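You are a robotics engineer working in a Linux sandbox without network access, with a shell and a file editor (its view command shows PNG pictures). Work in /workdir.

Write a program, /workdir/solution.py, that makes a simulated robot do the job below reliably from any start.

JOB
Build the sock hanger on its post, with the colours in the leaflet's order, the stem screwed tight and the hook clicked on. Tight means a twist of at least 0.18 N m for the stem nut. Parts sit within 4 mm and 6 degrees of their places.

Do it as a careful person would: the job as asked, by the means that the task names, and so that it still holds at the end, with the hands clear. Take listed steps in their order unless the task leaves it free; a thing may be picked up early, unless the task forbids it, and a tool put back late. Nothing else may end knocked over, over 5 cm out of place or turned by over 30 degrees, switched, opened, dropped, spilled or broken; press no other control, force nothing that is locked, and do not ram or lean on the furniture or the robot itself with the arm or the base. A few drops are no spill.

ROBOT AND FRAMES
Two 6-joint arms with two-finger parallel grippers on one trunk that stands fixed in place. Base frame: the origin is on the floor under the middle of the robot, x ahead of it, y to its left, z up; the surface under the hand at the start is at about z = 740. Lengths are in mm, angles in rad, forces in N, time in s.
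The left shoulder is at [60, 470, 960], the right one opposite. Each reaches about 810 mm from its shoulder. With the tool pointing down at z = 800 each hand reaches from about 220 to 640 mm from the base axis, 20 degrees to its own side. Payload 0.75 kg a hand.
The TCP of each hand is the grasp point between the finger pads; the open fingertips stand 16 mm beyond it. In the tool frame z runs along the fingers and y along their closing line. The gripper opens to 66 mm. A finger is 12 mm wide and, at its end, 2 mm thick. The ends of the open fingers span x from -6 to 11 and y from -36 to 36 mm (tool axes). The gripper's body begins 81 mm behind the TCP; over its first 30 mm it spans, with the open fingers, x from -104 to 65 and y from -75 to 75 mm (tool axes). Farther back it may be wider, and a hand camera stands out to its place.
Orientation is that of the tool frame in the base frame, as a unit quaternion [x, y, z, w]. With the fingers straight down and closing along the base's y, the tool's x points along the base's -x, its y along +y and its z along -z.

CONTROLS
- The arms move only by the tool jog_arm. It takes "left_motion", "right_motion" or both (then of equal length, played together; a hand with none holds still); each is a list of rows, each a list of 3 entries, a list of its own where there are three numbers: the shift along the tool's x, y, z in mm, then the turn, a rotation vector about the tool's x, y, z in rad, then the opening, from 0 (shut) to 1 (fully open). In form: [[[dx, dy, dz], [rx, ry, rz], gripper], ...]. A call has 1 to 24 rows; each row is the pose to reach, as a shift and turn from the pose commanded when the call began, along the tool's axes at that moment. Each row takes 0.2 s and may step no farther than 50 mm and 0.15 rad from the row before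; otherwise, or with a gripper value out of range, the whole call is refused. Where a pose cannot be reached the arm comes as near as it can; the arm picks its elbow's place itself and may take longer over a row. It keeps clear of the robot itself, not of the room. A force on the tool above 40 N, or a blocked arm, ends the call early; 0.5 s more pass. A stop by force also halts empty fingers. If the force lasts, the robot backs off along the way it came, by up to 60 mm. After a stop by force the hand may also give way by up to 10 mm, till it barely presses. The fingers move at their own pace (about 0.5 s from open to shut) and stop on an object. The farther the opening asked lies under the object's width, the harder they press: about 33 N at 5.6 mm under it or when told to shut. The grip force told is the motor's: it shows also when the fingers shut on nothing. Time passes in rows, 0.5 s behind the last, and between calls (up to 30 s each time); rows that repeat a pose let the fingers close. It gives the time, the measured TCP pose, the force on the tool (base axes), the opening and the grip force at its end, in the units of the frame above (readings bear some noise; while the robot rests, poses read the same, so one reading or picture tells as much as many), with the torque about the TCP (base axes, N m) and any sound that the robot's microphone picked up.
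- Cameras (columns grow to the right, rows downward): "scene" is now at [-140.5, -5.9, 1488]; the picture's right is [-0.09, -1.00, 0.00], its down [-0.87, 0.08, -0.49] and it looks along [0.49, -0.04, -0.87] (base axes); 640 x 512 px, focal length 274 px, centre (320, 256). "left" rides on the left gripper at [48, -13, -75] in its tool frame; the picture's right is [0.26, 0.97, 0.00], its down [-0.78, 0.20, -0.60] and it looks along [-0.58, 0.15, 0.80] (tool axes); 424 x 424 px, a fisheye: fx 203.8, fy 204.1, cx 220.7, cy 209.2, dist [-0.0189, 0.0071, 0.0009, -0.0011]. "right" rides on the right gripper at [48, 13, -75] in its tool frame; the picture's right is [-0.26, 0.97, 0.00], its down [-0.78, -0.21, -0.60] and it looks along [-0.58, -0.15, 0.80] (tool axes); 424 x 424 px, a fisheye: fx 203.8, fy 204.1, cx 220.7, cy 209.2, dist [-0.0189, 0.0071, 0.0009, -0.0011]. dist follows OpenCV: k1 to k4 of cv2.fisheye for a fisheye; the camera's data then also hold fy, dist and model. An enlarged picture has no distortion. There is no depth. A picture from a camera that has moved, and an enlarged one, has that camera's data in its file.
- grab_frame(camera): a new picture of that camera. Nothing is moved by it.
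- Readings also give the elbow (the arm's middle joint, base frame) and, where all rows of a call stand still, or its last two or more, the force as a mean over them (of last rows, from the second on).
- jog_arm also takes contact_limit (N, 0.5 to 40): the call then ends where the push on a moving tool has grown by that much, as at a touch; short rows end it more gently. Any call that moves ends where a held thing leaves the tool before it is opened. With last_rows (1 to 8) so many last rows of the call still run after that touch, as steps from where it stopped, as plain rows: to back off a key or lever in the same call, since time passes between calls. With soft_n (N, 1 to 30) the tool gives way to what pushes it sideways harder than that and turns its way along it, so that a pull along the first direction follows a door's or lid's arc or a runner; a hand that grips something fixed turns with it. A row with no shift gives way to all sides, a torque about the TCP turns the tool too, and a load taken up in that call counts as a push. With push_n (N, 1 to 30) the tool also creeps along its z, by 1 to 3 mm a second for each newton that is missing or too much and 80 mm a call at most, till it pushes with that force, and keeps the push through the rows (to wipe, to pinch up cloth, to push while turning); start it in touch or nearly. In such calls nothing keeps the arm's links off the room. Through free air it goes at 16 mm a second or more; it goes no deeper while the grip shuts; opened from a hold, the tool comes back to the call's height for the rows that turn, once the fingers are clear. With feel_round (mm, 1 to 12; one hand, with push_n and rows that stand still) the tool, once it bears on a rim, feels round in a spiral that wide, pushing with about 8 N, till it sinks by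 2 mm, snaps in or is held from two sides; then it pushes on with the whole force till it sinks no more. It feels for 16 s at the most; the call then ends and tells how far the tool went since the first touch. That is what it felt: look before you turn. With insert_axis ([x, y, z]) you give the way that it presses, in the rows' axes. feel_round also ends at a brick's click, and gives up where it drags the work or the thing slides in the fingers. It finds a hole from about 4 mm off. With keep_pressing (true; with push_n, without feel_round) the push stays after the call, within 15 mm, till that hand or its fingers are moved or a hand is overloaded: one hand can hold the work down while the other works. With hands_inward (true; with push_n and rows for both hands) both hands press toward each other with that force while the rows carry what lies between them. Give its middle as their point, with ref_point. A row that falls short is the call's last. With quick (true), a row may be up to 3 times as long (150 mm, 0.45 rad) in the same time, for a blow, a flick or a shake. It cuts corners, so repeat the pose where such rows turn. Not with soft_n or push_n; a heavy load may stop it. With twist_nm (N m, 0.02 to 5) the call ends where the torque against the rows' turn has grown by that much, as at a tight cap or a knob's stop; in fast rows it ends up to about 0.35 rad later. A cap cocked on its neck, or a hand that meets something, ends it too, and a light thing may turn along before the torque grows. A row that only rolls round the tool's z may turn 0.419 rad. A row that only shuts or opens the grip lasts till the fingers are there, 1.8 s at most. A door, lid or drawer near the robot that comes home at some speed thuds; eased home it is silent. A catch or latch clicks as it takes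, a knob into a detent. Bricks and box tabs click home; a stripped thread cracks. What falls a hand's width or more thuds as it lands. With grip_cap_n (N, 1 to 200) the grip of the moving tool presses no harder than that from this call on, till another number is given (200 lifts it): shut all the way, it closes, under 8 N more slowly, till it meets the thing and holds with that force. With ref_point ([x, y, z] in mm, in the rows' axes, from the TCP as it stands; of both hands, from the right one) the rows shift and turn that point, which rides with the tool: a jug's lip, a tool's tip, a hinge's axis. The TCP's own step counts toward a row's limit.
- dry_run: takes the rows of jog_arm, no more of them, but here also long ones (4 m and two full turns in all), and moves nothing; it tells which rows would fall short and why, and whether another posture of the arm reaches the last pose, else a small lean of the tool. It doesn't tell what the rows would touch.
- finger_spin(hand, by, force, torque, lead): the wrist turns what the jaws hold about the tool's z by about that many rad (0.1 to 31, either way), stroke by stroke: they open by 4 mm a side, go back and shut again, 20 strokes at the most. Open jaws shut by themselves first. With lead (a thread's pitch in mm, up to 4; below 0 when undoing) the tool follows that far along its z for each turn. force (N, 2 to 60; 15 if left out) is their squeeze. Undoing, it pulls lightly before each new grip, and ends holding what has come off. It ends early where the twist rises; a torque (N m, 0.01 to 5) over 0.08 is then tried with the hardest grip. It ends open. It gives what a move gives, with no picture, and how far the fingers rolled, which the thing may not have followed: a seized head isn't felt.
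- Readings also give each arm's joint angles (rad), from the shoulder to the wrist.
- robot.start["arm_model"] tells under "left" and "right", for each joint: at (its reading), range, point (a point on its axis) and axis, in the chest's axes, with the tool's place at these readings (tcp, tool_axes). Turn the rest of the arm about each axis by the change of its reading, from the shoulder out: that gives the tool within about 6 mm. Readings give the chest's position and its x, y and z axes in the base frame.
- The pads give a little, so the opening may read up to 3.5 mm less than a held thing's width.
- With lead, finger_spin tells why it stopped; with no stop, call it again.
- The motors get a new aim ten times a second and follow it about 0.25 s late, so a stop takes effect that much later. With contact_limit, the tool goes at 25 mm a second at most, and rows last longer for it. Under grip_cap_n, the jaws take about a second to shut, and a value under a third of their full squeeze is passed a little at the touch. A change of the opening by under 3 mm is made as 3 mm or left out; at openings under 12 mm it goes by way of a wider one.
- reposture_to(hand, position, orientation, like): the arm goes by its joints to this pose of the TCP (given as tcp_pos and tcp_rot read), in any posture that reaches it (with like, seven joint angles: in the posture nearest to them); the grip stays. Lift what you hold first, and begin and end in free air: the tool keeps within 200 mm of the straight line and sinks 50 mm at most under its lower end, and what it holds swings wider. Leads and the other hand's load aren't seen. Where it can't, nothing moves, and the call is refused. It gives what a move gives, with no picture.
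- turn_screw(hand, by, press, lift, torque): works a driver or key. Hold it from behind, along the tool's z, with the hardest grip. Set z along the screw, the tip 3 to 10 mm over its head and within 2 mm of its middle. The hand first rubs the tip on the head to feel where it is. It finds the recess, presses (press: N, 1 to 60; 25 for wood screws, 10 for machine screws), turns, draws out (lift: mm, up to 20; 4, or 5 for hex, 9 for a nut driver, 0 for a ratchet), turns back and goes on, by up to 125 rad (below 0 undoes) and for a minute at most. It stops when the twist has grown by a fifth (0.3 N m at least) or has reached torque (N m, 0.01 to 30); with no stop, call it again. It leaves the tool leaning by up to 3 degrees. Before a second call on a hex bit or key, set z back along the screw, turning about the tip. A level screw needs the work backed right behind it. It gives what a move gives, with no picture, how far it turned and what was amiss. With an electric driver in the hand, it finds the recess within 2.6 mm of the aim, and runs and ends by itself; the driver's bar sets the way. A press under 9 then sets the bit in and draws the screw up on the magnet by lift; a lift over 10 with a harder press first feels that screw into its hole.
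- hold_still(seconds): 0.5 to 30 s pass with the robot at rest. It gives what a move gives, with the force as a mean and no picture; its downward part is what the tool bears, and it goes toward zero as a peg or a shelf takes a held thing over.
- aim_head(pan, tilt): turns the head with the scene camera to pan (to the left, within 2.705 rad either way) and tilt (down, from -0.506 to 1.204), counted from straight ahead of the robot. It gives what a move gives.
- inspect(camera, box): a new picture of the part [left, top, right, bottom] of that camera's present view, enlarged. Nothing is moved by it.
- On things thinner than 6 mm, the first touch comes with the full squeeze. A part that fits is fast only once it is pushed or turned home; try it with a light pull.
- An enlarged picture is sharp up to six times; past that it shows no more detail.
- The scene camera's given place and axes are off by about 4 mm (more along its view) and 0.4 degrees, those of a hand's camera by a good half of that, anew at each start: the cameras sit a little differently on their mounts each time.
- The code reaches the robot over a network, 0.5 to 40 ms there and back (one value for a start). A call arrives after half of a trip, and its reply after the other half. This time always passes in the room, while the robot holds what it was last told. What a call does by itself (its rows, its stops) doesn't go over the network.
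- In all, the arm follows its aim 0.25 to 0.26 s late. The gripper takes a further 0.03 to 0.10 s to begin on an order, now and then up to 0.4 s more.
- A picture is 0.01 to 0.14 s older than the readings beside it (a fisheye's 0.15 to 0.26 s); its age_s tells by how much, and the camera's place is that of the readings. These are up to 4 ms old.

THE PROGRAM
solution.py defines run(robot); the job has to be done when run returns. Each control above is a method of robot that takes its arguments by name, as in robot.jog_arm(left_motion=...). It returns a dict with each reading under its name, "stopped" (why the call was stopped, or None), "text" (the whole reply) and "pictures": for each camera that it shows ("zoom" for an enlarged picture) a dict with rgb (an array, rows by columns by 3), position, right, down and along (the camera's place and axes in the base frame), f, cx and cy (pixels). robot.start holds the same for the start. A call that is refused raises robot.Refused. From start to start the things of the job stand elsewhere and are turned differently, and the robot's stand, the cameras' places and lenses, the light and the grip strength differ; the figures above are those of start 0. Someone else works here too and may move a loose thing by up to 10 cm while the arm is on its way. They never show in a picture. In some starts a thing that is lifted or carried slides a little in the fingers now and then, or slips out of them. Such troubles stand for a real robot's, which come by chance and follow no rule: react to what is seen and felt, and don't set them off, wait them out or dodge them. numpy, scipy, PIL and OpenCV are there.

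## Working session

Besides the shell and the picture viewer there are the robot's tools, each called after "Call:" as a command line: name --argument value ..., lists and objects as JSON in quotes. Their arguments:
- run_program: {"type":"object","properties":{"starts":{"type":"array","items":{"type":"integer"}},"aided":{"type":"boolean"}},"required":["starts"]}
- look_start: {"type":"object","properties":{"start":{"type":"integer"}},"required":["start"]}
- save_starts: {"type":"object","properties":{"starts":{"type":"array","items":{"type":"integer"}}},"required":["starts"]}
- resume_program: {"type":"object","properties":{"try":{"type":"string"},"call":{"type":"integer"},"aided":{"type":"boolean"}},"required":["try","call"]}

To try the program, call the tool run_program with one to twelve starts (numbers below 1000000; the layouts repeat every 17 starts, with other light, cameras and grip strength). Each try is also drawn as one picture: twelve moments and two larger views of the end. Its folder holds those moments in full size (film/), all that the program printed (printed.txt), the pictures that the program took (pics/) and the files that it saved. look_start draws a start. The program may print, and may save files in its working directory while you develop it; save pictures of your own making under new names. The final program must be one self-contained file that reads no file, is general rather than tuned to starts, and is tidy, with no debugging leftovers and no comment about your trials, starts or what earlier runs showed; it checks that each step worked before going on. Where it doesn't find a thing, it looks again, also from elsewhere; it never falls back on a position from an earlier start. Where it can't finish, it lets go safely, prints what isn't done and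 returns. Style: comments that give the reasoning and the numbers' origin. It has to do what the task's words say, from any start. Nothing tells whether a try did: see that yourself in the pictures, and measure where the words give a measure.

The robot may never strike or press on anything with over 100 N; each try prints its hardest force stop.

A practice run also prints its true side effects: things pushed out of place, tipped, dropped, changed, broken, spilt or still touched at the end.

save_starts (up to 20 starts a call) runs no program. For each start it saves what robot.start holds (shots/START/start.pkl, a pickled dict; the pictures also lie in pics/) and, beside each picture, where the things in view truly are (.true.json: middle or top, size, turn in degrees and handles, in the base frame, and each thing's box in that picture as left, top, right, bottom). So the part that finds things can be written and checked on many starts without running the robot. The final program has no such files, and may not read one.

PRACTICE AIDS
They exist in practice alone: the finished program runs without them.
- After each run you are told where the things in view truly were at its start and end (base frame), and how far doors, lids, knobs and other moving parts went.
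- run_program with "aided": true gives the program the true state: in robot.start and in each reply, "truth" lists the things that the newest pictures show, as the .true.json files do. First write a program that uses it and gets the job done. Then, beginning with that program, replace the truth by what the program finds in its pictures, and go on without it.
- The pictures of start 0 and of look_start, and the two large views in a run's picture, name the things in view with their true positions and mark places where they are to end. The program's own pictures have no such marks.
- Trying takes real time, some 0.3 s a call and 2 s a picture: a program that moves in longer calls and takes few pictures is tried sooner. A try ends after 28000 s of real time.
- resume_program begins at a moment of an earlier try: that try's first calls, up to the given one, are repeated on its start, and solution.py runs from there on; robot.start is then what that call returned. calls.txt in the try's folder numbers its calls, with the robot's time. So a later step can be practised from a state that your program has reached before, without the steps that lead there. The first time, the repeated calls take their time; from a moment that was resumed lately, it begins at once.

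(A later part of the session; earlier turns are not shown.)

```bash
cd /workdir && ls -la . src dev && wc -l src/*.py && cat dev/e10.py && cat dev/e9.py
```

```text
.:
total 148
drwxr-xr-x  8 agent agent   4096 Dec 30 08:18 .
drwxr-xr-x 22 root  root    4096 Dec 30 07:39 ..
drwxr-xr-x  2 agent agent   4096 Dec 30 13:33 dev
drwxr-xr-x  2 agent agent   4096 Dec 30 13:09 pics
drwxr-xr-x 45 agent agent   4096 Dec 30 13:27 runs
drwxr-xr-x 36 agent agent   4096 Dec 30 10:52 shots
-rw-r--r--  1 agent agent 109059 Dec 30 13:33 solution.py
drwxr-xr-x  2 agent agent   4096 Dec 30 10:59 src
drwxr-xr-x  3 agent agent   4096 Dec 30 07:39 start0
-rw-r--r--  1 agent agent    744 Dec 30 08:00 view_all.py

dev:
total 304
drwxr-xr-x 2 agent agent  4096 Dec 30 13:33 .
drwxr-xr-x 8 agent agent  4096 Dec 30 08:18 ..
-rw-r--r-- 1 agent agent   496 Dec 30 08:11 a1.py
-rw-r--r-- 1 agent agent  1218 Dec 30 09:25 a10.py
-rw-r--r-- 1 agent agent  1552 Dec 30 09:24 a11.py
-rw-r--r-- 1 agent agent   947 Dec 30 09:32 a12.py
-rw-r--r-- 1 agent agent   706 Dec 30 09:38 a13.py
-rw-r--r-- 1 agent agent  1699 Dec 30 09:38 a14.py
-rw-r--r-- 1 agent agent   948 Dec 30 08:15 a2.py
-rw-r--r-- 1 agent agent  1574 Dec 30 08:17 a3.py
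-rw-r--r-- 1 agent agent   853 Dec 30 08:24 a4.py
-rw-r--r-- 1 agent agent   960 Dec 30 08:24 a5.py
-rw-r--r-- 1 agent agent   292 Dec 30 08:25 a6.py
-rw-r--r-- 1 agent agent  1329 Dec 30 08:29 a7.py
-rw-r--r-- 1 agent agent   546 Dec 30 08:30 a8.py
-rw-r--r-- 1 agent agent   526 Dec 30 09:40 a9.py
-rw-r--r-- 1 agent agent  4308 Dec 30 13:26 base.py
-rw-r--r-- 1 agent agent   264 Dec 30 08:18 build.py
-rw-r--r-- 1 agent agent  2009 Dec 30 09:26 calib.py
-rw-r--r-- 1 agent agent  2371 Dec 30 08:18 e1.py
-rw-r--r-- 1 agent agent  3477 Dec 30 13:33 e10.py
-rw-r--r-- 1 agent agent  2168 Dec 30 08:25 e2.py
-rw-r--r-- 1 agent agent  1018 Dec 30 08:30 e3.py
-rw-r--r-- 1 agent agent  1257 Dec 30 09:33 e4.py
-rw-r--r-- 1 agent agent  3350 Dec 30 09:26 e5.py
-rw-r--r-- 1 agent agent   323 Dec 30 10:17 e6.py
-rw-r--r-- 1 agent agent  2190 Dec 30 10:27 e7.py
-rw-r--r-- 1 agent agent   708 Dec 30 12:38 e8.py
-rw-r--r-- 1 agent agent  1853 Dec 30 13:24 e9.py
-rw-r--r-- 1 agent agent   331 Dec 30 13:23 ed.py
-rw-r--r-- 1 agent agent  1786 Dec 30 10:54 fake.py
-rw-r--r-- 1 agent agent  1406 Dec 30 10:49 fing.py
-rw-r--r-- 1 agent agent  2279 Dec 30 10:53 fing2.py
-rw-r--r-- 1 agent agent   891 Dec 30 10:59 k1.py
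-rw-r--r-- 1 agent agent  1312 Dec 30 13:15 kin.py
-rw-r--r-- 1 agent agent  3562 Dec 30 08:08 lib0.py
-rw-r--r-- 1 agent agent   601 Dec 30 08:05 mont.py
-rw-r--r-- 1 agent agent   825 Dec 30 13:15 resume.py
-rw-r--r-- 1 agent agent   326 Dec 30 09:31 see.py
-rw-r--r-- 1 agent agent   476 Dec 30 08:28 show.py
-rw-r--r-- 1 agent agent  1510 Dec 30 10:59 showm.py
-rw-r--r-- 1 agent agent   589 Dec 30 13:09 shows.py
-rw-r--r-- 1 agent agent  2679 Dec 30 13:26 spy.py
-rw-r--r-- 1 agent agent  1138 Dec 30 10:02 t1.py
-rw-r--r-- 1 agent agent   596 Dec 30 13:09 t10.py
-rw-r--r-- 1 agent agent  1026 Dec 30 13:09 t11.py
-rw-r--r-- 1 agent agent   328 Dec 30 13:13 t12.py
-rw-r--r-- 1 agent agent   699 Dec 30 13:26 t13.py
-rw-r--r-- 1 agent agent   352 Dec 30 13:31 t14.py
-rw-r--r-- 1 agent agent  1681 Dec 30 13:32 t15.py
-rw-r--r-- 1 agent agent  1133 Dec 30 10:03 t2.py
-rw-r--r-- 1 agent agent   759 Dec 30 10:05 t3.py
-rw-r--r-- 1 agent agent  1283 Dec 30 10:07 t4.py
-rw-r--r-- 1 agent agent  1210 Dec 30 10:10 t5.py
-rw-r--r-- 1 agent agent  1143 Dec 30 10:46 t6.py
-rw-r--r-- 1 agent agent  1588 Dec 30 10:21 t7.py
-rw-r--r-- 1 agent agent   199 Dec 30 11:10 t8.py
-rw-r--r-- 1 agent agent   741 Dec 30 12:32 t9.py
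-rw-r--r-- 1 agent agent 69072 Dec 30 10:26 worlds.pkl

src:
total 124
drwxr-xr-x 2 agent agent  4096 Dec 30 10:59 .
drwxr-xr-x 8 agent agent  4096 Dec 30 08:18 ..
-rw-r--r-- 1 agent agent  2309 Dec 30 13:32 a_geometry.py
-rw-r--r-- 1 agent agent 24725 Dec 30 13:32 b_vision.py
-rw-r--r-- 1 agent agent 13135 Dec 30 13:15 c_arm.py
-rw-r--r-- 1 agent agent  6615 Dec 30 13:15 d_parts.py
-rw-r--r-- 1 agent agent  8597 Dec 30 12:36 e_world.py
-rw-r--r-- 1 agent agent  8703 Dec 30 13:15 f_survey.py
-rw-r--r-- 1 agent agent 11648 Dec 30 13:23 g_grasps.py
-rw-r--r-- 1 agent agent 15367 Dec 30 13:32 h_handling.py
-rw-r--r-- 1 agent agent  4386 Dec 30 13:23 i_mounting.py
  106 src/a_geometry.py
  451 src/b_vision.py
  274 src/c_arm.py
  133 src/d_parts.py
  170 src/e_world.py
  178 src/f_survey.py
  209 src/g_grasps.py
  281 src/h_handling.py
  101 src/i_mounting.py
 1903 total


def state(hand, seat, tag):
    P = inv(seat.T) @ hand.at @ hand.load.held
    lag = gap(hand.reading, hand.command) if hand.command is not None else np.zeros(6)
    say('  ', tag, P[:3, 3], 'az %.1f' % (heading(P[:3, 0]) / DEG), 'lag %.2f' % (lag[5] / DEG), 'F', np.array(hand.told('force')), 'M', np.array(hand.told('wrist_torque')), 'w', hand.width, hand.link.reply.get('sound', ''), hand.link.reply['stopped'] or '')

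def best_stroke(W, hand, axis, grasps, least=6):
    """The grasp and the azimuths of the longest clockwise stroke."""
    turns = np.arange(360, -361, -5) * DEG
    best = None
    for grasp in grasps:
        tools = axis @ rot_z(turns) @ grasp.T
        q = hand.joints_for(tools)
        ok = (hand.room(tools) > 0.08) & (q[:, 4] > 0.4) & (hand_clearance(hand, tools, 44, W.standing(W.nut)) > least)
        ok[1:] &= np.abs(np.diff(q, axis=0)).max(1) < 0.3
        runs = [list(g) for k, g in itertools.groupby(range(len(ok)), lambda i: ok[i]) if k]
        run = max(runs, key=len, default=[])
        if best is None or len(run) > len(best[1]): best = grasp, turns[run]
    return best

def run(robot):
    W = restore(robot, STATE); nut = W.nut
    hand = [h for h in W.hands if h.load][0]
    seat = peg_seat(W.hub.T, 32.4, 48, [W.disc, W.hub])
    try:
        state(hand, seat, 'start')
        P = hand.at @ nut.held; spin = heading((inv(seat.T) @ P)[:3, 0])
        press(hand, hand.at, seat.T @ rot_z(spin) @ shift(z=-3) @ inv(nut.held)); state(hand, seat, 'down')
        measure(W, hand, nut, seat); state(hand, seat, 'measured')
        z = height(seat, hand.at @ nut.held)
        nut.T = seat.T @ shift(z=z); let_go(hand, 30)
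        measure(W, hand, nut, seat); say('free', fmt(gap(seat.T, nut.T))); z = height(seat, nut.T); nut.T = seat.T @ shift(z=z)
        grasps = pinches(NUT, (0, 0, 38), EY, -EZ, 2 * NUT_RADIUS, (20, 25, 30, 35, 40, 45), depths=(9,))
        grasp, turns = best_stroke(W, hand, nut.T, grasps)
        say('stroke', gname(grasp), turns[[0, -1]] / DEG)
        W.park(W.other(hand))
        hand.opening = 44
        W.go(hand, nut.T @ rot_z(turns[0]) @ grasp.T @ shift(z=-40))
        snap(W, 'ready')
        hand.follow(hand.line(nut.T @ rot_z(turns[0]) @ grasp.T, 10))
        for k in range(14):
            tools = nut.T @ rot_z(turns) @ grasp.T
            hand.settle(tools[0], 1.0, 2); hand.grip(0, 3); hand.load, hand.grasp, nut.held = nut, grasp, inv(grasp.T)
            state(hand, seat, 'stroke %d' % k)
            for part in np.array_split(np.arange(1, len(turns)), 4):
                hand.play(hand.leading(hand.joints_for(shift(z=-2) @ tools[part]))[0]); state(hand, seat, '   ')
            z = height(seat, hand.at @ nut.held)
            hand.grip(44, 3); hand.load = None
            hand.follow(hand.joints_for(tools[::-1][::2]))
            view = hand.look(apply(nut.T, NUT.corners), 10)
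            fit = locate(NUT, nut.T, spread([1.5, 1.5, 3], [0.5, 0.5, 0.01]), [view]); note('sight', view=pack(view), T=fit.T, guess=nut.T, name=nut.name)
            say('seen %.2f' % fit.score, fmt(gap(seat.T, fit.T)), [(t['name'], t.get('centre'), {k: v for k, v in t.items() if k not in ('name', 'centre', 'box', 'size')}) for t in W.link.robot.robot.inspect(camera='scene', box=[250, 150, 400, 270]).get('truth', {}).get('things', []) if 'nut' in t['name']] if k % 3 == 0 and False else '')
        say('done')
    except Trouble as e:
        say('TROUBLE', e)
    finally:
        save()


def state(hand, seat, tag):
    P = inv(seat.T) @ hand.at @ hand.load.held
    say('  ', tag, P[:3, 3], 'tilt', P[:2, 2] / DEG, 'F', np.array(hand.told('force')), 'M', np.array(hand.told('wrist_torque')), 'w', hand.width, hand.link.reply.get('sound', ''))

def feel(hand, seat, mm, push):
    axis = (hand.commanded()[:3, :3].T @ -EZ).tolist()
    hand.send([hand.commanded()] * 2, push_n=push, feel_round=mm, insert_axis=axis)
    say(hand.link.reply['text'][:400].replace('\n', ' | '))

def onto(W, hand, seat, top, depth):
    thing = hand.load
    way = present(W, hand, seat)
    take_aim(W, hand, seat, way[1]); state(hand, seat, 'hover')
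    snap(W, thing.name + ' hover', way=way)
    press(hand, way[1] @ inv(thing.held), shift(z=-3 - depth) @ way[1] @ inv(thing.held)); state(hand, seat, 'pressed')
    measure(W, hand, thing, seat); state(hand, seat, 'measured')
    snap(W, thing.name + ' pressed', way=way)
    return way

def run(robot):
    W = World(Counted(robot)); WORLD.append(W)
    try:
        colours = survey(W); snap(W, 'surveyed', colours=colours)
        seat = peg_seat(W.hub.T, 14.4, 48, [W.hub])
        hand = fetch(W, W.disc, seat); way = onto(W, hand, seat, 33.6, 9)
        if height(seat, hand.at @ W.disc.held) > 30:
            feel(hand, seat, 3, 8); state(hand, seat, 'felt')
        else:
            press(hand, hand.at, shift(z=-3) @ way[-1] @ inv(W.disc.held)); state(hand, seat, 'home')
        W.disc.T, W.disc.mounted = seat.T, True
        let_go(hand); measure(W, hand, W.disc, seat); say('disc', fmt(gap(seat.T, W.disc.T))); W.disc.T = seat.T
        snap(W, 'disc on')
        seat = peg_seat(W.hub.T, 32.4, 48, [W.disc, W.hub])
        hand = fetch(W, W.nut, seat); way = onto(W, hand, seat, 15.6, 9)
        say('done')
    except Trouble as e:
        say('TROUBLE', e)
    finally:
        save()
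```

Call:
resume_program --try "018_start1" --call 101

```text
start 1: the program ran to its end; ended at 423 s after 162 calls; force stops 0; side effects: none; picture: runs/019_start1/film.png
truly, at the start (base frame, mm): blue peg arm middle [355.0, 268.0, 785.0], turned 0.0 degrees; green peg arm middle [380.0, -337.0, 785.0], turned 31.0 degrees; yellow peg arm middle [354.0, 356.0, 785.0], turned 0.0 degrees; pink peg arm middle [424.0, -413.0, 785.0], turned 31.0 degrees; blue peg arm middle [357.0, -299.0, 785.0], turned 31.0 degrees; green peg arm middle [354.0, 312.0, 785.0], turned 0.0 degrees; yellow peg arm middle [402.0, -375.0, 785.0], turned 31.0 degrees; pink peg arm middle [355.0, 224.0, 785.0], turned 0.0 degrees; locking disc middle [524.0, 317.0, 749.0], turned 51.0 degrees; stem nut middle [318.0, -123.0, 754.0], turned -171.0 degrees; swivel hook middle [553.0, -116.0, 747.0], turned -89.0 degrees; arm rack middle [329.0, 290.0, 774.0], turned -90.0 degrees; eight-sided hub middle [480.0, 0.0, 831.0], turned -90.0 degrees; arm rack middle [369.0, -369.0, 774.0], turned -59.0 degrees
truly, at the end (base frame, mm): blue peg arm middle [355.0, 268.0, 785.0], turned 0.0 degrees; green peg arm middle [380.0, -337.0, 785.0], turned 31.0 degrees; yellow peg arm middle [354.0, 356.0, 785.0], turned 0.0 degrees; pink peg arm middle [424.0, -413.0, 785.0], turned 31.0 degrees; blue peg arm middle [357.0, -299.0, 785.0], turned 31.0 degrees; green peg arm middle [354.0, 312.0, 785.0], turned 0.0 degrees; yellow peg arm middle [402.0, -375.0, 785.0], turned 31.0 degrees; pink peg arm middle [355.0, 224.0, 785.0], turned 0.0 degrees; locking disc middle [479.0, 0.0, 846.0], turned 69.0 degrees; stem nut middle [480.0, 0.0, 889.0], turned 156.0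 degrees; swivel hook middle [553.0, -116.0, 747.0], turned -89.0 degrees; eight-sided hub middle [480.0, 0.0, 831.0], turned -92.0 degrees; arm rack middle [329.0, 290.0, 774.0], turned -90.0 degrees; leaflet middle [784.0, -33.0, 873.0], turned -104.0 degrees; peg board middle [565.0, -310.0, 751.0], turned -90.0 degrees; arm rack middle [369.0, -369.0, 774.0], turned -59.0 degrees
```

```bash
cd /workdir && cat src/a_geometry.py src/c_arm.py src/d_parts.py
```

```text
import functools
import itertools

import cv2
import numpy as np
from scipy.linalg import block_diag
from scipy.optimize import least_squares
from scipy.spatial import ConvexHull
from scipy.spatial.transform import Rotation

DEG = np.pi / 180
EX, EY, EZ = np.eye(3)


class Trouble(Exception):
    """A step did not work."""


# ---------------------------------------------------------------------------
# Poses: 4 x 4 matrices (or stacks of them), mm and rad
# ---------------------------------------------------------------------------

def unit(v):
    v = np.asarray(v, float)
    return v / np.maximum(np.linalg.norm(v, axis=-1, keepdims=True), 1e-12)


def norm(v):
    return float(np.linalg.norm(v))


def wrap(angle):
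    return (angle + np.pi) % (2 * np.pi) - np.pi


def heading(v):
    return np.arctan2(v[..., 1], v[..., 0])


def polar(r, angle, z=0.0):
    return np.array([r * np.cos(angle), r * np.sin(angle), z])


def shift(x=0.0, y=0.0, z=0.0):
    T = np.eye(4)
    T[:3, 3] = x, y, z
    return T


def rot(axis, angle):
    T = np.zeros(np.shape(angle) + (4, 4)) + np.eye(4)
    i, j = (axis + 1) % 3, (axis + 2) % 3
    T[..., i, i] = T[..., j, j] = np.cos(angle)
    T[..., j, i] = np.sin(angle)
    T[..., i, j] = -T[..., j, i]
    return T


def rot_x(angle):
    return rot(0, angle)


def rot_y(angle):
    return rot(1, angle)


def rot_z(angle):
    return rot(2, angle)


def pose(R, p):
    T = np.eye(4)
    T[:3, :3], T[:3, 3] = R, p
    return T


def inv(T):
    return np.linalg.inv(T)


def apply(T, P):
    move = T[:3, 3] if T.ndim == 2 else T[..., None, :3, 3]
    return np.asarray(P, float) @ np.swapaxes(T[..., :3, :3], -1, -2) + move


def rotvec(T):
    return Rotation.from_matrix(T[:3, :3]).as_rotvec()


def rotmat(v):
    return cv2.Rodrigues(np.array(v, float))[0]


def nudged(T, d, centre=None):
    """T shifted by d[:3] and turned by d[3:] about a centre (its own origin), in the outer axes."""
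    R, centre = rotmat(d[3:]), T[:3, 3] if centre is None else centre
    return pose(R @ T[:3, :3], centre + R @ (T[:3, 3] - centre) + d[:3])


def gap(A, B):
    """The nudge that takes pose A to pose B."""
    return np.r_[B[:3, 3] - A[:3, 3], rotvec(B @ inv(A))]


def angle_between(a, b):
    return float(np.arccos(np.clip(unit(a) @ unit(b), -1, 1)))


# ---------------------------------------------------------------------------
# Arm kinematics; the lengths follow from the joint points in robot.start["arm_model"]
# ---------------------------------------------------------------------------

UPPER_ARM, FOREARM, WRIST_TO_TCP, UPPER_BEND = 305.94, 300.0, 199.7, 0.1974
# The joints' ranges less a margin. The wrist stays bent, since its neighbours spin round
# when it passes through straight, and so does the elbow (0.197 is straight).
JOINT_LOW = np.array([-2.9, -1.7, 0.34, -2.9, 0.22, -3.02])
JOINT_HIGH = np.array([2.9, 1.15, 3.0, 2.9, 2.12, 3.02])


def shoulder(side):
    """side is +1 for the right arm and -1 for the left, whose rolling joints count the other way."""
    return np.array([60.0, -470.0 * side, 960.0])


def joint_frames(side, q):
    q = np.moveaxis(np.asarray(q, float), -1, 0)
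    waist = shift(*shoulder(side)) @ rot_z(side * q[0])
    elbow = waist @ rot_y(q[1] + UPPER_BEND) @ shift(z=UPPER_ARM) @ rot_y(q[2] - UPPER_BEND)
    wrist = elbow @ rot_z(side * q[3]) @ shift(z=FOREARM) @ rot_y(q[4])
    return waist, elbow, wrist, wrist @ rot_z(side * q[5]) @ shift(z=WRIST_TO_TCP)


def forward(side, q):
    return joint_frames(side, q)[3]


def jacobian(side, q):
    waist, elbow, wrist, tool = joint_frames(side, q)
    joints = ((waist, 2, side), (waist, 1, 1), (elbow, 1, 1), (elbow, 2, side), (wrist, 1, 1), (wrist, 2, side))
    axes = np.array([F[:3, k] * sign for F, k, sign in joints])
    levers = np.array([tool[:3, 3] - F[:3, 3] for F, _, _ in joints])
    return np.c_[np.cross(axes, levers), axes].T


def inverse(side, T):
    """The elbow-up joint angles for T; beyond reach, those of the stretched arm."""
    w = T[..., :3, 3] - WRIST_TO_TCP * T[..., :3, 2] - shoulder(side)
    d = np.linalg.norm(w, axis=-1)
    down = np.arccos(w[..., 2] / d)
    upper = down - np.arccos(np.clip((UPPER_ARM ** 2 + d * d - FOREARM ** 2) / (2 * UPPER_ARM * d), -1, 1))
    fore = down + np.arccos(np.clip((FOREARM ** 2 + d * d - UPPER_ARM ** 2) / (2 * FOREARM * d), -1, 1))
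    M = rot_y(-fore) @ rot_z(-heading(w)) @ T
    return np.stack([side * heading(w), upper - UPPER_BEND, fore - upper + UPPER_BEND,
                     side * np.arctan2(M[..., 1, 2], M[..., 0, 2]), np.arccos(np.clip(M[..., 2, 2], -1, 1)),
                     side * np.arctan2(M[..., 2, 1], -M[..., 2, 0])], -1)


def joint_room(q):
    return np.minimum(q - JOINT_LOW, JOINT_HIGH - q).min(-1)


def tool_at(p, towards, lean):
    """Fingers down at p, leaning by lean towards a heading; the camera is on the side they lean from."""
    return shift(*p) @ rot_z(towards) @ rot_y(np.pi - lean)


def eased(rows):
    """Shares 0..1 of a move that takes so many rows at full pace; a long one starts and ends slower."""
    n = max(1, int(np.ceil(rows)))
    steps = np.r_[0.5, np.ones(n - 1), 0.5] if n > 2 else np.ones(n)
    return np.cumsum(steps) / steps.sum()


# ---------------------------------------------------------------------------
# One hand: true poses in, rows out
# ---------------------------------------------------------------------------

FULL_OPENING = 66.0
# What makes the true pose differ from the one read: six joint zeros, the sag of the three
# pitching joints, and what the fingertips leave unknown of the camera's seat (shift and turn).
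# Their likely sizes:
ERROR_SIZES = np.r_[np.array([1.2, 1.2, 1.2, 2.5, 2.5, 2.5, 0.4, 0.4, 0.4]) * DEG, [0.7] * 3, [0.25 * DEG] * 3]
# How far a joint's command has to lead it (rad) to keep it sliding against its friction,
# backward and forward, as measured in free air. Each hand refines its own copy as it goes.
SLIDING_LEAD = np.array([[-0.003, -0.033, -0.014, -0.002, -0.004, -0.002],
                         [0.003, -0.003, 0.002, 0.002, 0.001, 0.002]])
LEAD_PLAY = np.array([0.003, 0.015, 0.01, 0.001, 0.004, 0.001])


class Link:
    """The robot's calls, and the newest reply that had readings."""

    def __init__(self, robot):
        self.robot, self.reply = robot, robot.start

    def call(self, name, **arguments):
        try:
            self.reply = getattr(self.robot, name)(**arguments)
        except self.robot.Refused as refusal:
            raise Trouble(f"{name} was refused: {refusal}")
        return self.reply

    def enlarge(self, camera, uv, margin, least):
        """An enlarged picture that holds these pixels of the camera, at least least pixels high."""
        size = np.array(self.robot.start["pictures"][camera]["rgb"].shape[1::-1], float)
        low, high = np.clip(uv.min(0) - margin, 0, size), np.clip(uv.max(0) + margin, 0, size)
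        half = size / 2 * min(1.0, max(((high - low) / size).max(), least / size[1]))
        middle = np.clip((low + high) / 2, half, size - half)
        box = np.r_[middle - half, middle + half].round().astype(int).tolist()
        return View(self.robot.inspect(camera=camera, box=box)["pictures"]["zoom"])


class Hand:
    def __init__(self, link, name):
        self.link, self.name, self.side = link, name, 1 if name == "right" else -1
        self.errors = np.zeros(len(ERROR_SIZES))
        self.fix = np.eye(4)                  # what the cameras add to the error model at this place
        self.lead = SLIDING_LEAD.copy()
        self.command = None                   # the commanded pose, while it is known
        self.opening = self.width
        self.load = self.grasp = None         # the thing in the fingers, and how it was taken
        self.lens = link.reply["pictures"][name]
        self.mount = inv(self.reading) @ View(self.lens).camera
        self.seat = np.zeros(6)               # the camera's nudge on its mount, as the fingertips show it

    def told(self, key):
        return self.link.reply[f"{self.name}_{key}"]

    @property
    def width(self):
        return float(self.told("grip_width"))

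    @property
    def reading(self):
        return pose(Rotation.from_quat(self.told("tcp_rot")).as_matrix(), self.told("tcp_pos"))

    @property
    def joints(self):
        """The joint readings, sharpened by the TCP reading, which has the finer digits."""
        q = np.delete(np.array(self.told("joint angles"), float), 2)
        J = jacobian(self.side, q)[:3] / 0.1
        miss = (self.reading[:3, 3] - forward(self.side, q)[:3, 3]) / 0.1
        return q + np.linalg.solve(J.T @ J + np.eye(6) / 0.0006 ** 2, J.T @ miss)

    def offsets(self, q, errors=None):
        errors = self.errors if errors is None else errors
        pitch = np.cumsum(q[..., [1, 2, 4]], -1) + [UPPER_BEND, 0, 0]
        return errors[:6] + (np.sin(pitch) * errors[6:9]) @ np.eye(6)[[1, 2, 4]]

    def pose_at(self, q):
        return self.fix @ forward(self.side, q + self.offsets(q))

    def joints_for(self, T):
        q = inverse(self.side, inv(self.fix) @ T)
        return q - self.offsets(q - self.offsets(q))

    def room(self, T):
        """By how much (rad) the joints stay inside their limits at T; below 0 it is out of reach."""
        q = self.joints_for(T)
        return np.minimum(joint_room(q), joint_room(q + self.offsets(q) * [0, 0, 1, 0, 0, 0]))

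    @property
    def at(self):
        return self.pose_at(self.joints)

    @property
    def gripper(self):
        return gripper_shape(round(self.width)), self.at

    def true_camera(self, q, given, errors):
        return (forward(self.side, q + self.offsets(q, errors)) @ inv(forward(self.side, q))
                @ given @ nudged(np.eye(4), self.seat + errors[9:]))

    @property
    def eye(self):
        """The camera's true pose in the tool frame."""
        return self.mount @ nudged(np.eye(4), self.seat + self.errors[9:])

    # -- pictures -----------------------------------------------------------

    def pixels(self, P):
        """Fisheye pixels of points given in the tool frame."""
        Q = apply(inv(self.eye), P)
        angle = np.arctan2(np.hypot(Q[:, 0], Q[:, 1]), Q[:, 2])
        angle = angle * (1 + self.lens["dist"][0] * angle ** 2 + self.lens["dist"][1] * angle ** 4)
        return unit(Q[:, :2]) * (self.lens["f"] * angle)[:, None] + [self.lens["cx"], self.lens["cy"]]

    def look(self, points, margin=12):
        """An enlarged picture round the points. Its camera is the true one, not the one given."""
        uv = self.pixels(apply(inv(self.at), np.atleast_2d(points)))
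        view = self.link.enlarge(self.name, uv, margin, 75)
        view.given, view.joints = view.camera, self.joints
        view.camera = self.fix @ self.true_camera(view.joints, view.given, self.errors)
        view.hiders = [self.gripper]
        return view

    # -- motion -------------------------------------------------------------

    def aim(self, q):
        """Command these joint angles outright, which also tells the pose that rows count from."""
        self.command = None
        T = forward(self.side, np.maximum(q, [-9, -9, UPPER_BEND + 0.07, -9, -9, -9]))
        self.link.call("reposture_to", hand=self.name, position=T[:3, 3].tolist(),
                       orientation=Rotation.from_matrix(T[:3, :3]).as_quat().tolist(),
                       like=list(self.told("joint angles")))
        self.command = T

    def commanded(self):
        """The commanded pose. No reading tells it, so after a stop it is set anew where the hand is."""
        if self.command is None:
            self.aim(self.joints + self.lead.mean(0))
        return self.command

    def send(self, poses, **options):
        """Command these poses (as the motors count), a row each. Returns why it stopped, or None."""
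        for start in range(0, len(poses), 24):
            chunk = poses[start:start + 24]
            rows = [[S[:3, 3].tolist(), rotvec(S).tolist(), float(np.clip(self.opening / FULL_OPENING, 0, 1))]
                    for S in inv(self.commanded()) @ chunk]
            stopped = self.link.call("jog_arm", **{self.name + "_motion": rows}, **options)["stopped"]
            self.command = None if stopped or "push_n" in options else chunk[-1]
            if stopped:
                return stopped
        return None

    def play(self, aims, **options):
        """Command these joint angles, with more rows put in where a step is too long for one."""
        poses, last = [], self.commanded()
        for T in forward(self.side, np.maximum(aims, [-9, -9, UPPER_BEND + 0.07, -9, -9, -9])):
            d = gap(last, T)
            n = int(max(norm(d[:3]) / 48, norm(d[3:]) / 0.145)) + 1
            poses += [nudged(last, d * (i + 1) / n) for i in range(n)]
            last = T
        return self.send(poses, **options)

    def leading(self, path):
        """The commands that take the joints along a path, each led by what its friction takes."""
        way = np.clip(np.diff(np.vstack([self.joints, path]), axis=0) / 0.0004, -1, 1)
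        middle = self.lead.mean(0)
        return path + middle + way * (self.lead[1] - middle), way[-1]

    def follow(self, path, **options):
        """Move along a path of joint angles through free air, and learn from where it ends."""
        aims, way = self.leading(np.array(path))
        # Joints left under load creep on, so the command ends in the middle of their friction.
        stopped = self.play(np.vstack([aims, aims[-1], path[-1] + self.lead.mean(0)]), **options)
        if stopped:
            raise Trouble(f"the {self.name} arm was stopped: {stopped}")
        miss = path[-1] - self.joints
        for j in np.nonzero((np.abs(way) == 1) & (np.abs(miss) < 0.02))[0]:
            self.lead[int(way[j] > 0), j] += 0.5 * np.clip(miss[j], -0.004, 0.004)
        self.lead = np.clip(self.lead, SLIDING_LEAD - LEAD_PLAY, SLIDING_LEAD + LEAD_PLAY)

    def line(self, target, pace=20.0, start=None):
        """Joint angles along the straight way to target, pace mm a row at most, eased at both ends."""
        start = self.at if start is None else start
        d = gap(start, target)
        shares = eased(max(norm(d[:3]) / pace, norm(d[3:]) / (0.004 * pace + 0.02)))
        return self.joints_for(np.array([nudged(start, d * s) for s in shares]))

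    def swing(self, a, b, pace=40.0):
        """From joint angles a to b with every joint turning evenly: it keeps within reach and limits."""
        marks = forward(self.side, np.linspace(a, b, 7))
        steps = np.array([gap(A, B) for A, B in zip(marks, marks[1:])])
        rows = 6 * max(np.linalg.norm(steps[:, :3], axis=1).max() / pace,
                       np.linalg.norm(steps[:, 3:], axis=1).max() / (0.0035 * pace))
        return a + np.outer(eased(rows), b - a)

    def settle(self, target, tolerance=0.7, tries=4):
        """Small moves until the TCP reads within tolerance of target. Returns what is left (mm)."""
        for _ in range(tries):
            d = gap(self.at, target)
            if norm(d[:3]) < tolerance and norm(d[3:]) < (0.3 + 0.5 * tolerance) * DEG:
                break
            self.aim(self.leading(self.joints_for(target)[None])[0][0])
        return norm(gap(self.at, target)[:3])

    def grip(self, opening, rows=1, **options):
        self.opening = opening
        return self.send([self.commanded()] * rows, **options)


# ---------------------------------------------------------------------------
# The parts; their sizes are fitted to enlarged pictures from several sides
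# ---------------------------------------------------------------------------

TABLE = 740.0
TABLE_FRONT, TABLE_SIDE = 230.0, 650.0    # from the post that is screwed to it to the table's edges
HUB_LEVEL = 823.0             # the hub's top face, which is the origin of its frame
SOCKET_RADIUS, SOCKET_HALF = 30.55, 6.27
BOSS_TOP, STUD_RADIUS, STUD_TOP = 14.4, 3.85, 48.0
# A peg arm's origin lies on its tenon's axis, level with the bar's underside; x runs along the bar.
BAR_END, BAR_TOP, BAR_HALF, TENON = 138.0, 14.0, 6.0, 22.0
STAR_RADIUS = SOCKET_RADIUS + BAR_END
# Disc, nut and hook have their origin at the mouth of their hole and z along it.
DISC_RADIUS, DISC_PLATE, DISC_BOSS, DISC_TOP = 40.0, 3.6, 14.0, 18.0
NUT_RADIUS, NUT_BODY, NUT_COLLAR, NUT_TOP = 14.2, (20.0, 46.0), 52.0, 66.0
CAP_RADIUS, CAP_TOP, WIRE_RADIUS, LOOP_RADIUS, LOOP_MIDDLE = 9.0, 22.0, 3.7, 20.4, 66.5
COLOURS = ("blue", "green", "yellow", "pink")


def hub_shape():
    hub = Shape("white")
    hub.prism(polygon(8, 41 / np.cos(22.5 * DEG), 22.5 * DEG), -20, 0, edges="ts")
    hub.cylinder(15.9, 0, BOSS_TOP).cylinder(STUD_RADIUS, BOSS_TOP, STUD_TOP, edges="st")
    for k in range(8):
        square = polygon(4, SOCKET_HALF * 2 ** 0.5, 45 * DEG) + [SOCKET_RADIUS, 0]
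        square = apply(rot_z(k * 45 * DEG), np.c_[square, np.zeros(4)])
        for a, b in zip(square, np.roll(square, 1, 0)):
            hub.line(a, b, unit(square.mean(0) - (a + b) / 2))
    return hub


def post_shape():
    """The cup that holds the hub, and the foot plate under it, in the hub's frame."""
    post = Shape("wood").prism(polygon(8, 50 / np.cos(22.5 * DEG), 22.5 * DEG), -83, -20, edges="")
    return post.box((-56, 56), (-56, 56), (-83, -72), edges="")


def arm_shape(colour):
    arm = Shape(colour, 1.2)
    arm.rounded_box((-BAR_HALF, BAR_END), (-BAR_HALF, BAR_HALF), (0, BAR_TOP), 0.8)
    arm.rounded_box((-BAR_HALF, BAR_HALF), (-BAR_HALF, BAR_HALF), (-TENON, 1.5), 0.8, (2, 1))
    arm.painted = 2
    for x in (69, 123):                                   # the two clothes pegs
        arm.box((x - 7, x + 7), (-10, 10), (-58, -3), edges="")
    return arm


def rack_shape():
    """The stretch of a rack that belongs to one peg arm, in that arm's frame."""
    rack = Shape("wood").box((-19, 19), (-22, 22), (-72, -1.5), edges="")
    return rack.box((-26, 96), (-22, 22), (-72, -60), edges="")


def board_shape():
    """The small board with two upright pins that lies about on the table."""
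    board = Shape("red wood").box((-35, 35), (-75, 75), (0, 8), edges="t")
    board.painted = 1
    for y in (-40, 40):
        board.cylinder(4, 8, 23, shift(y=y), "")
    return board


def disc_shape():
    disc = Shape("white").cylinder(DISC_RADIUS, 0, DISC_PLATE, edges="bt")
    return disc.cylinder(DISC_BOSS, DISC_PLATE, DISC_TOP, edges="ts").ring(4.4, DISC_TOP, hole=True)


def nut_shape():
    nut = Shape("teal", 1.0).cylinder(10.9, 0, NUT_BODY[0], edges="bs").ring(3.8, 0, hole=True)
    nut.cylinder(NUT_RADIUS, *NUT_BODY, edges="s").ring(13.7, NUT_BODY[0]).ring(13.7, NUT_BODY[1])
    return nut.cylinder(8.4, NUT_BODY[1], NUT_COLLAR, edges="ts").cylinder(3.9, NUT_COLLAR, NUT_TOP, edges="ts")


def hook_shape():
    """The wire leaves the cap along z, bends off towards x and curls back over the axis."""
    hook = Shape("white", 1.0).cylinder(CAP_RADIUS, 0, CAP_TOP)
    a = np.linspace(60, 302, 10) * DEG
    wire = np.vstack([CAP_TOP * EZ, 35.7 * EZ, LOOP_MIDDLE * EZ + LOOP_RADIUS * np.c_[np.sin(a), 0 * a, -np.cos(a)]])
    for a, b in zip(wire, wire[1:]):
        along = unit(b - a)
        hook.cylinder(WIRE_RADIUS, 0, norm(b - a), pose(np.c_[np.cross(EY, along), EY, along], a), "s")
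    return hook


@functools.lru_cache(None)
def gripper_shape(width):
    """Fingers, rail, wrist and both cameras in the tool frame, as the other hand's camera shows them."""
    gripper = Shape("white", halo=1.5)
    levels = ((16, (-1.4, 8), (0, 2)), (-55, (-30, 26), (6.8, 28)), (-75, (-30, 26), (6.8, 35)))
    for s in (1, -1):
        gripper.solid([(x, s * (width / 2 + y), z) for z, xs, ys in levels for x in xs for y in ys])
    gripper.box((-24, 24), (-77, 77), (-104, -77), edges="")
    gripper.box((-42, 30), (-40, 40), (-200, -77), edges="")
    gripper.box((-112, -42), (-24, 24), (-142, -90), edges="")
    return gripper.box((30, 64), (-25, 25), (-100, -78), edges="")


def fingertip_shape(width):
    """The last 25 mm of both fingers, exactly enough to tell how the hand's own camera sits."""
    tips = Shape("black", 0.8)
    for s in (1, -1):
        end, root = ([(x, s * (width / 2 + y), z) for x in xs for y in ys[::int(np.sign(x))]]
                     for z, xs, ys in ((15.5, (-1.4, 8), (0, 2)), (-9.5, (-10.1, 12.3), (2.4, 15))))
        for k in range(4):
            tips.line(end[k - 1], end[k]).line(end[k], root[k])
        tips.solid(end + root)
    return tips


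HUB, POST, RACK, BOARD = hub_shape(), post_shape(), rack_shape(), board_shape()
DISC, NUT, HOOK = disc_shape(), nut_shape(), hook_shape()
# The leaflet is an A3 sheet that leans back by 30 degrees; x runs up the sheet from its foot.
LEAFLET = Shape("white", 5.0).box((0, 300), (-212, 212), (-2, 0), edges="t")
LEAFLET_LEAN = rot_y(-60 * DEG)
# The table's top, the black platform and the arms' feet on it.
FURNITURE = Shape("wood").box((-500, 1200), (-900, 900), (500, TABLE), edges="")
FURNITURE.box((-500, 175), (-900, 900), (TABLE, 835), edges="")
FURNITURE.box((-40, 140), (395, 545), (835, 1000), edges="").box((-40, 140), (-545, -395), (835, 1000), edges="")
FOREARM_SHAPE = Shape("white").box((-45, 45), (-45, 45), (-40, FOREARM), edges="")
ARMS = {colour: arm_shape(colour) for colour in COLOURS}

# The ways each part can lie: a pose, and the turns about the vertical that make a difference.
ALL_ROUND = np.arange(0, 360, 10) * DEG
HUB_RESTS = [(shift(z=HUB_LEVEL), [0.0])]
RACK_LEVEL, DROOP = 809.5, 2 * DEG            # in a rack an arm droops, and points away from the robot
RACK_RESTS = [(shift(z=RACK_LEVEL) @ rot_y(DROOP), np.arange(-75, 76, 5) * DEG)]
FALLEN_RESTS = [(shift(z=TABLE + 7) @ rot_x(s * 90 * DEG), np.arange(0, 360, 6) * DEG) for s in (1, -1)]
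BOARD_RESTS = [(shift(z=TABLE), np.arange(0, 180, 6) * DEG)]
DISC_RESTS = [(shift(z=TABLE), [0.0])]
NUT_RESTS = [(shift(z=TABLE + NUT_RADIUS) @ rot_y(90 * DEG), ALL_ROUND)]
HOOK_RESTS = [(shift(z=TABLE + CAP_RADIUS + 1) @ rot_y(94 * DEG) @ rot_z(s * 90 * DEG), ALL_ROUND) for s in (1, -1)]
```

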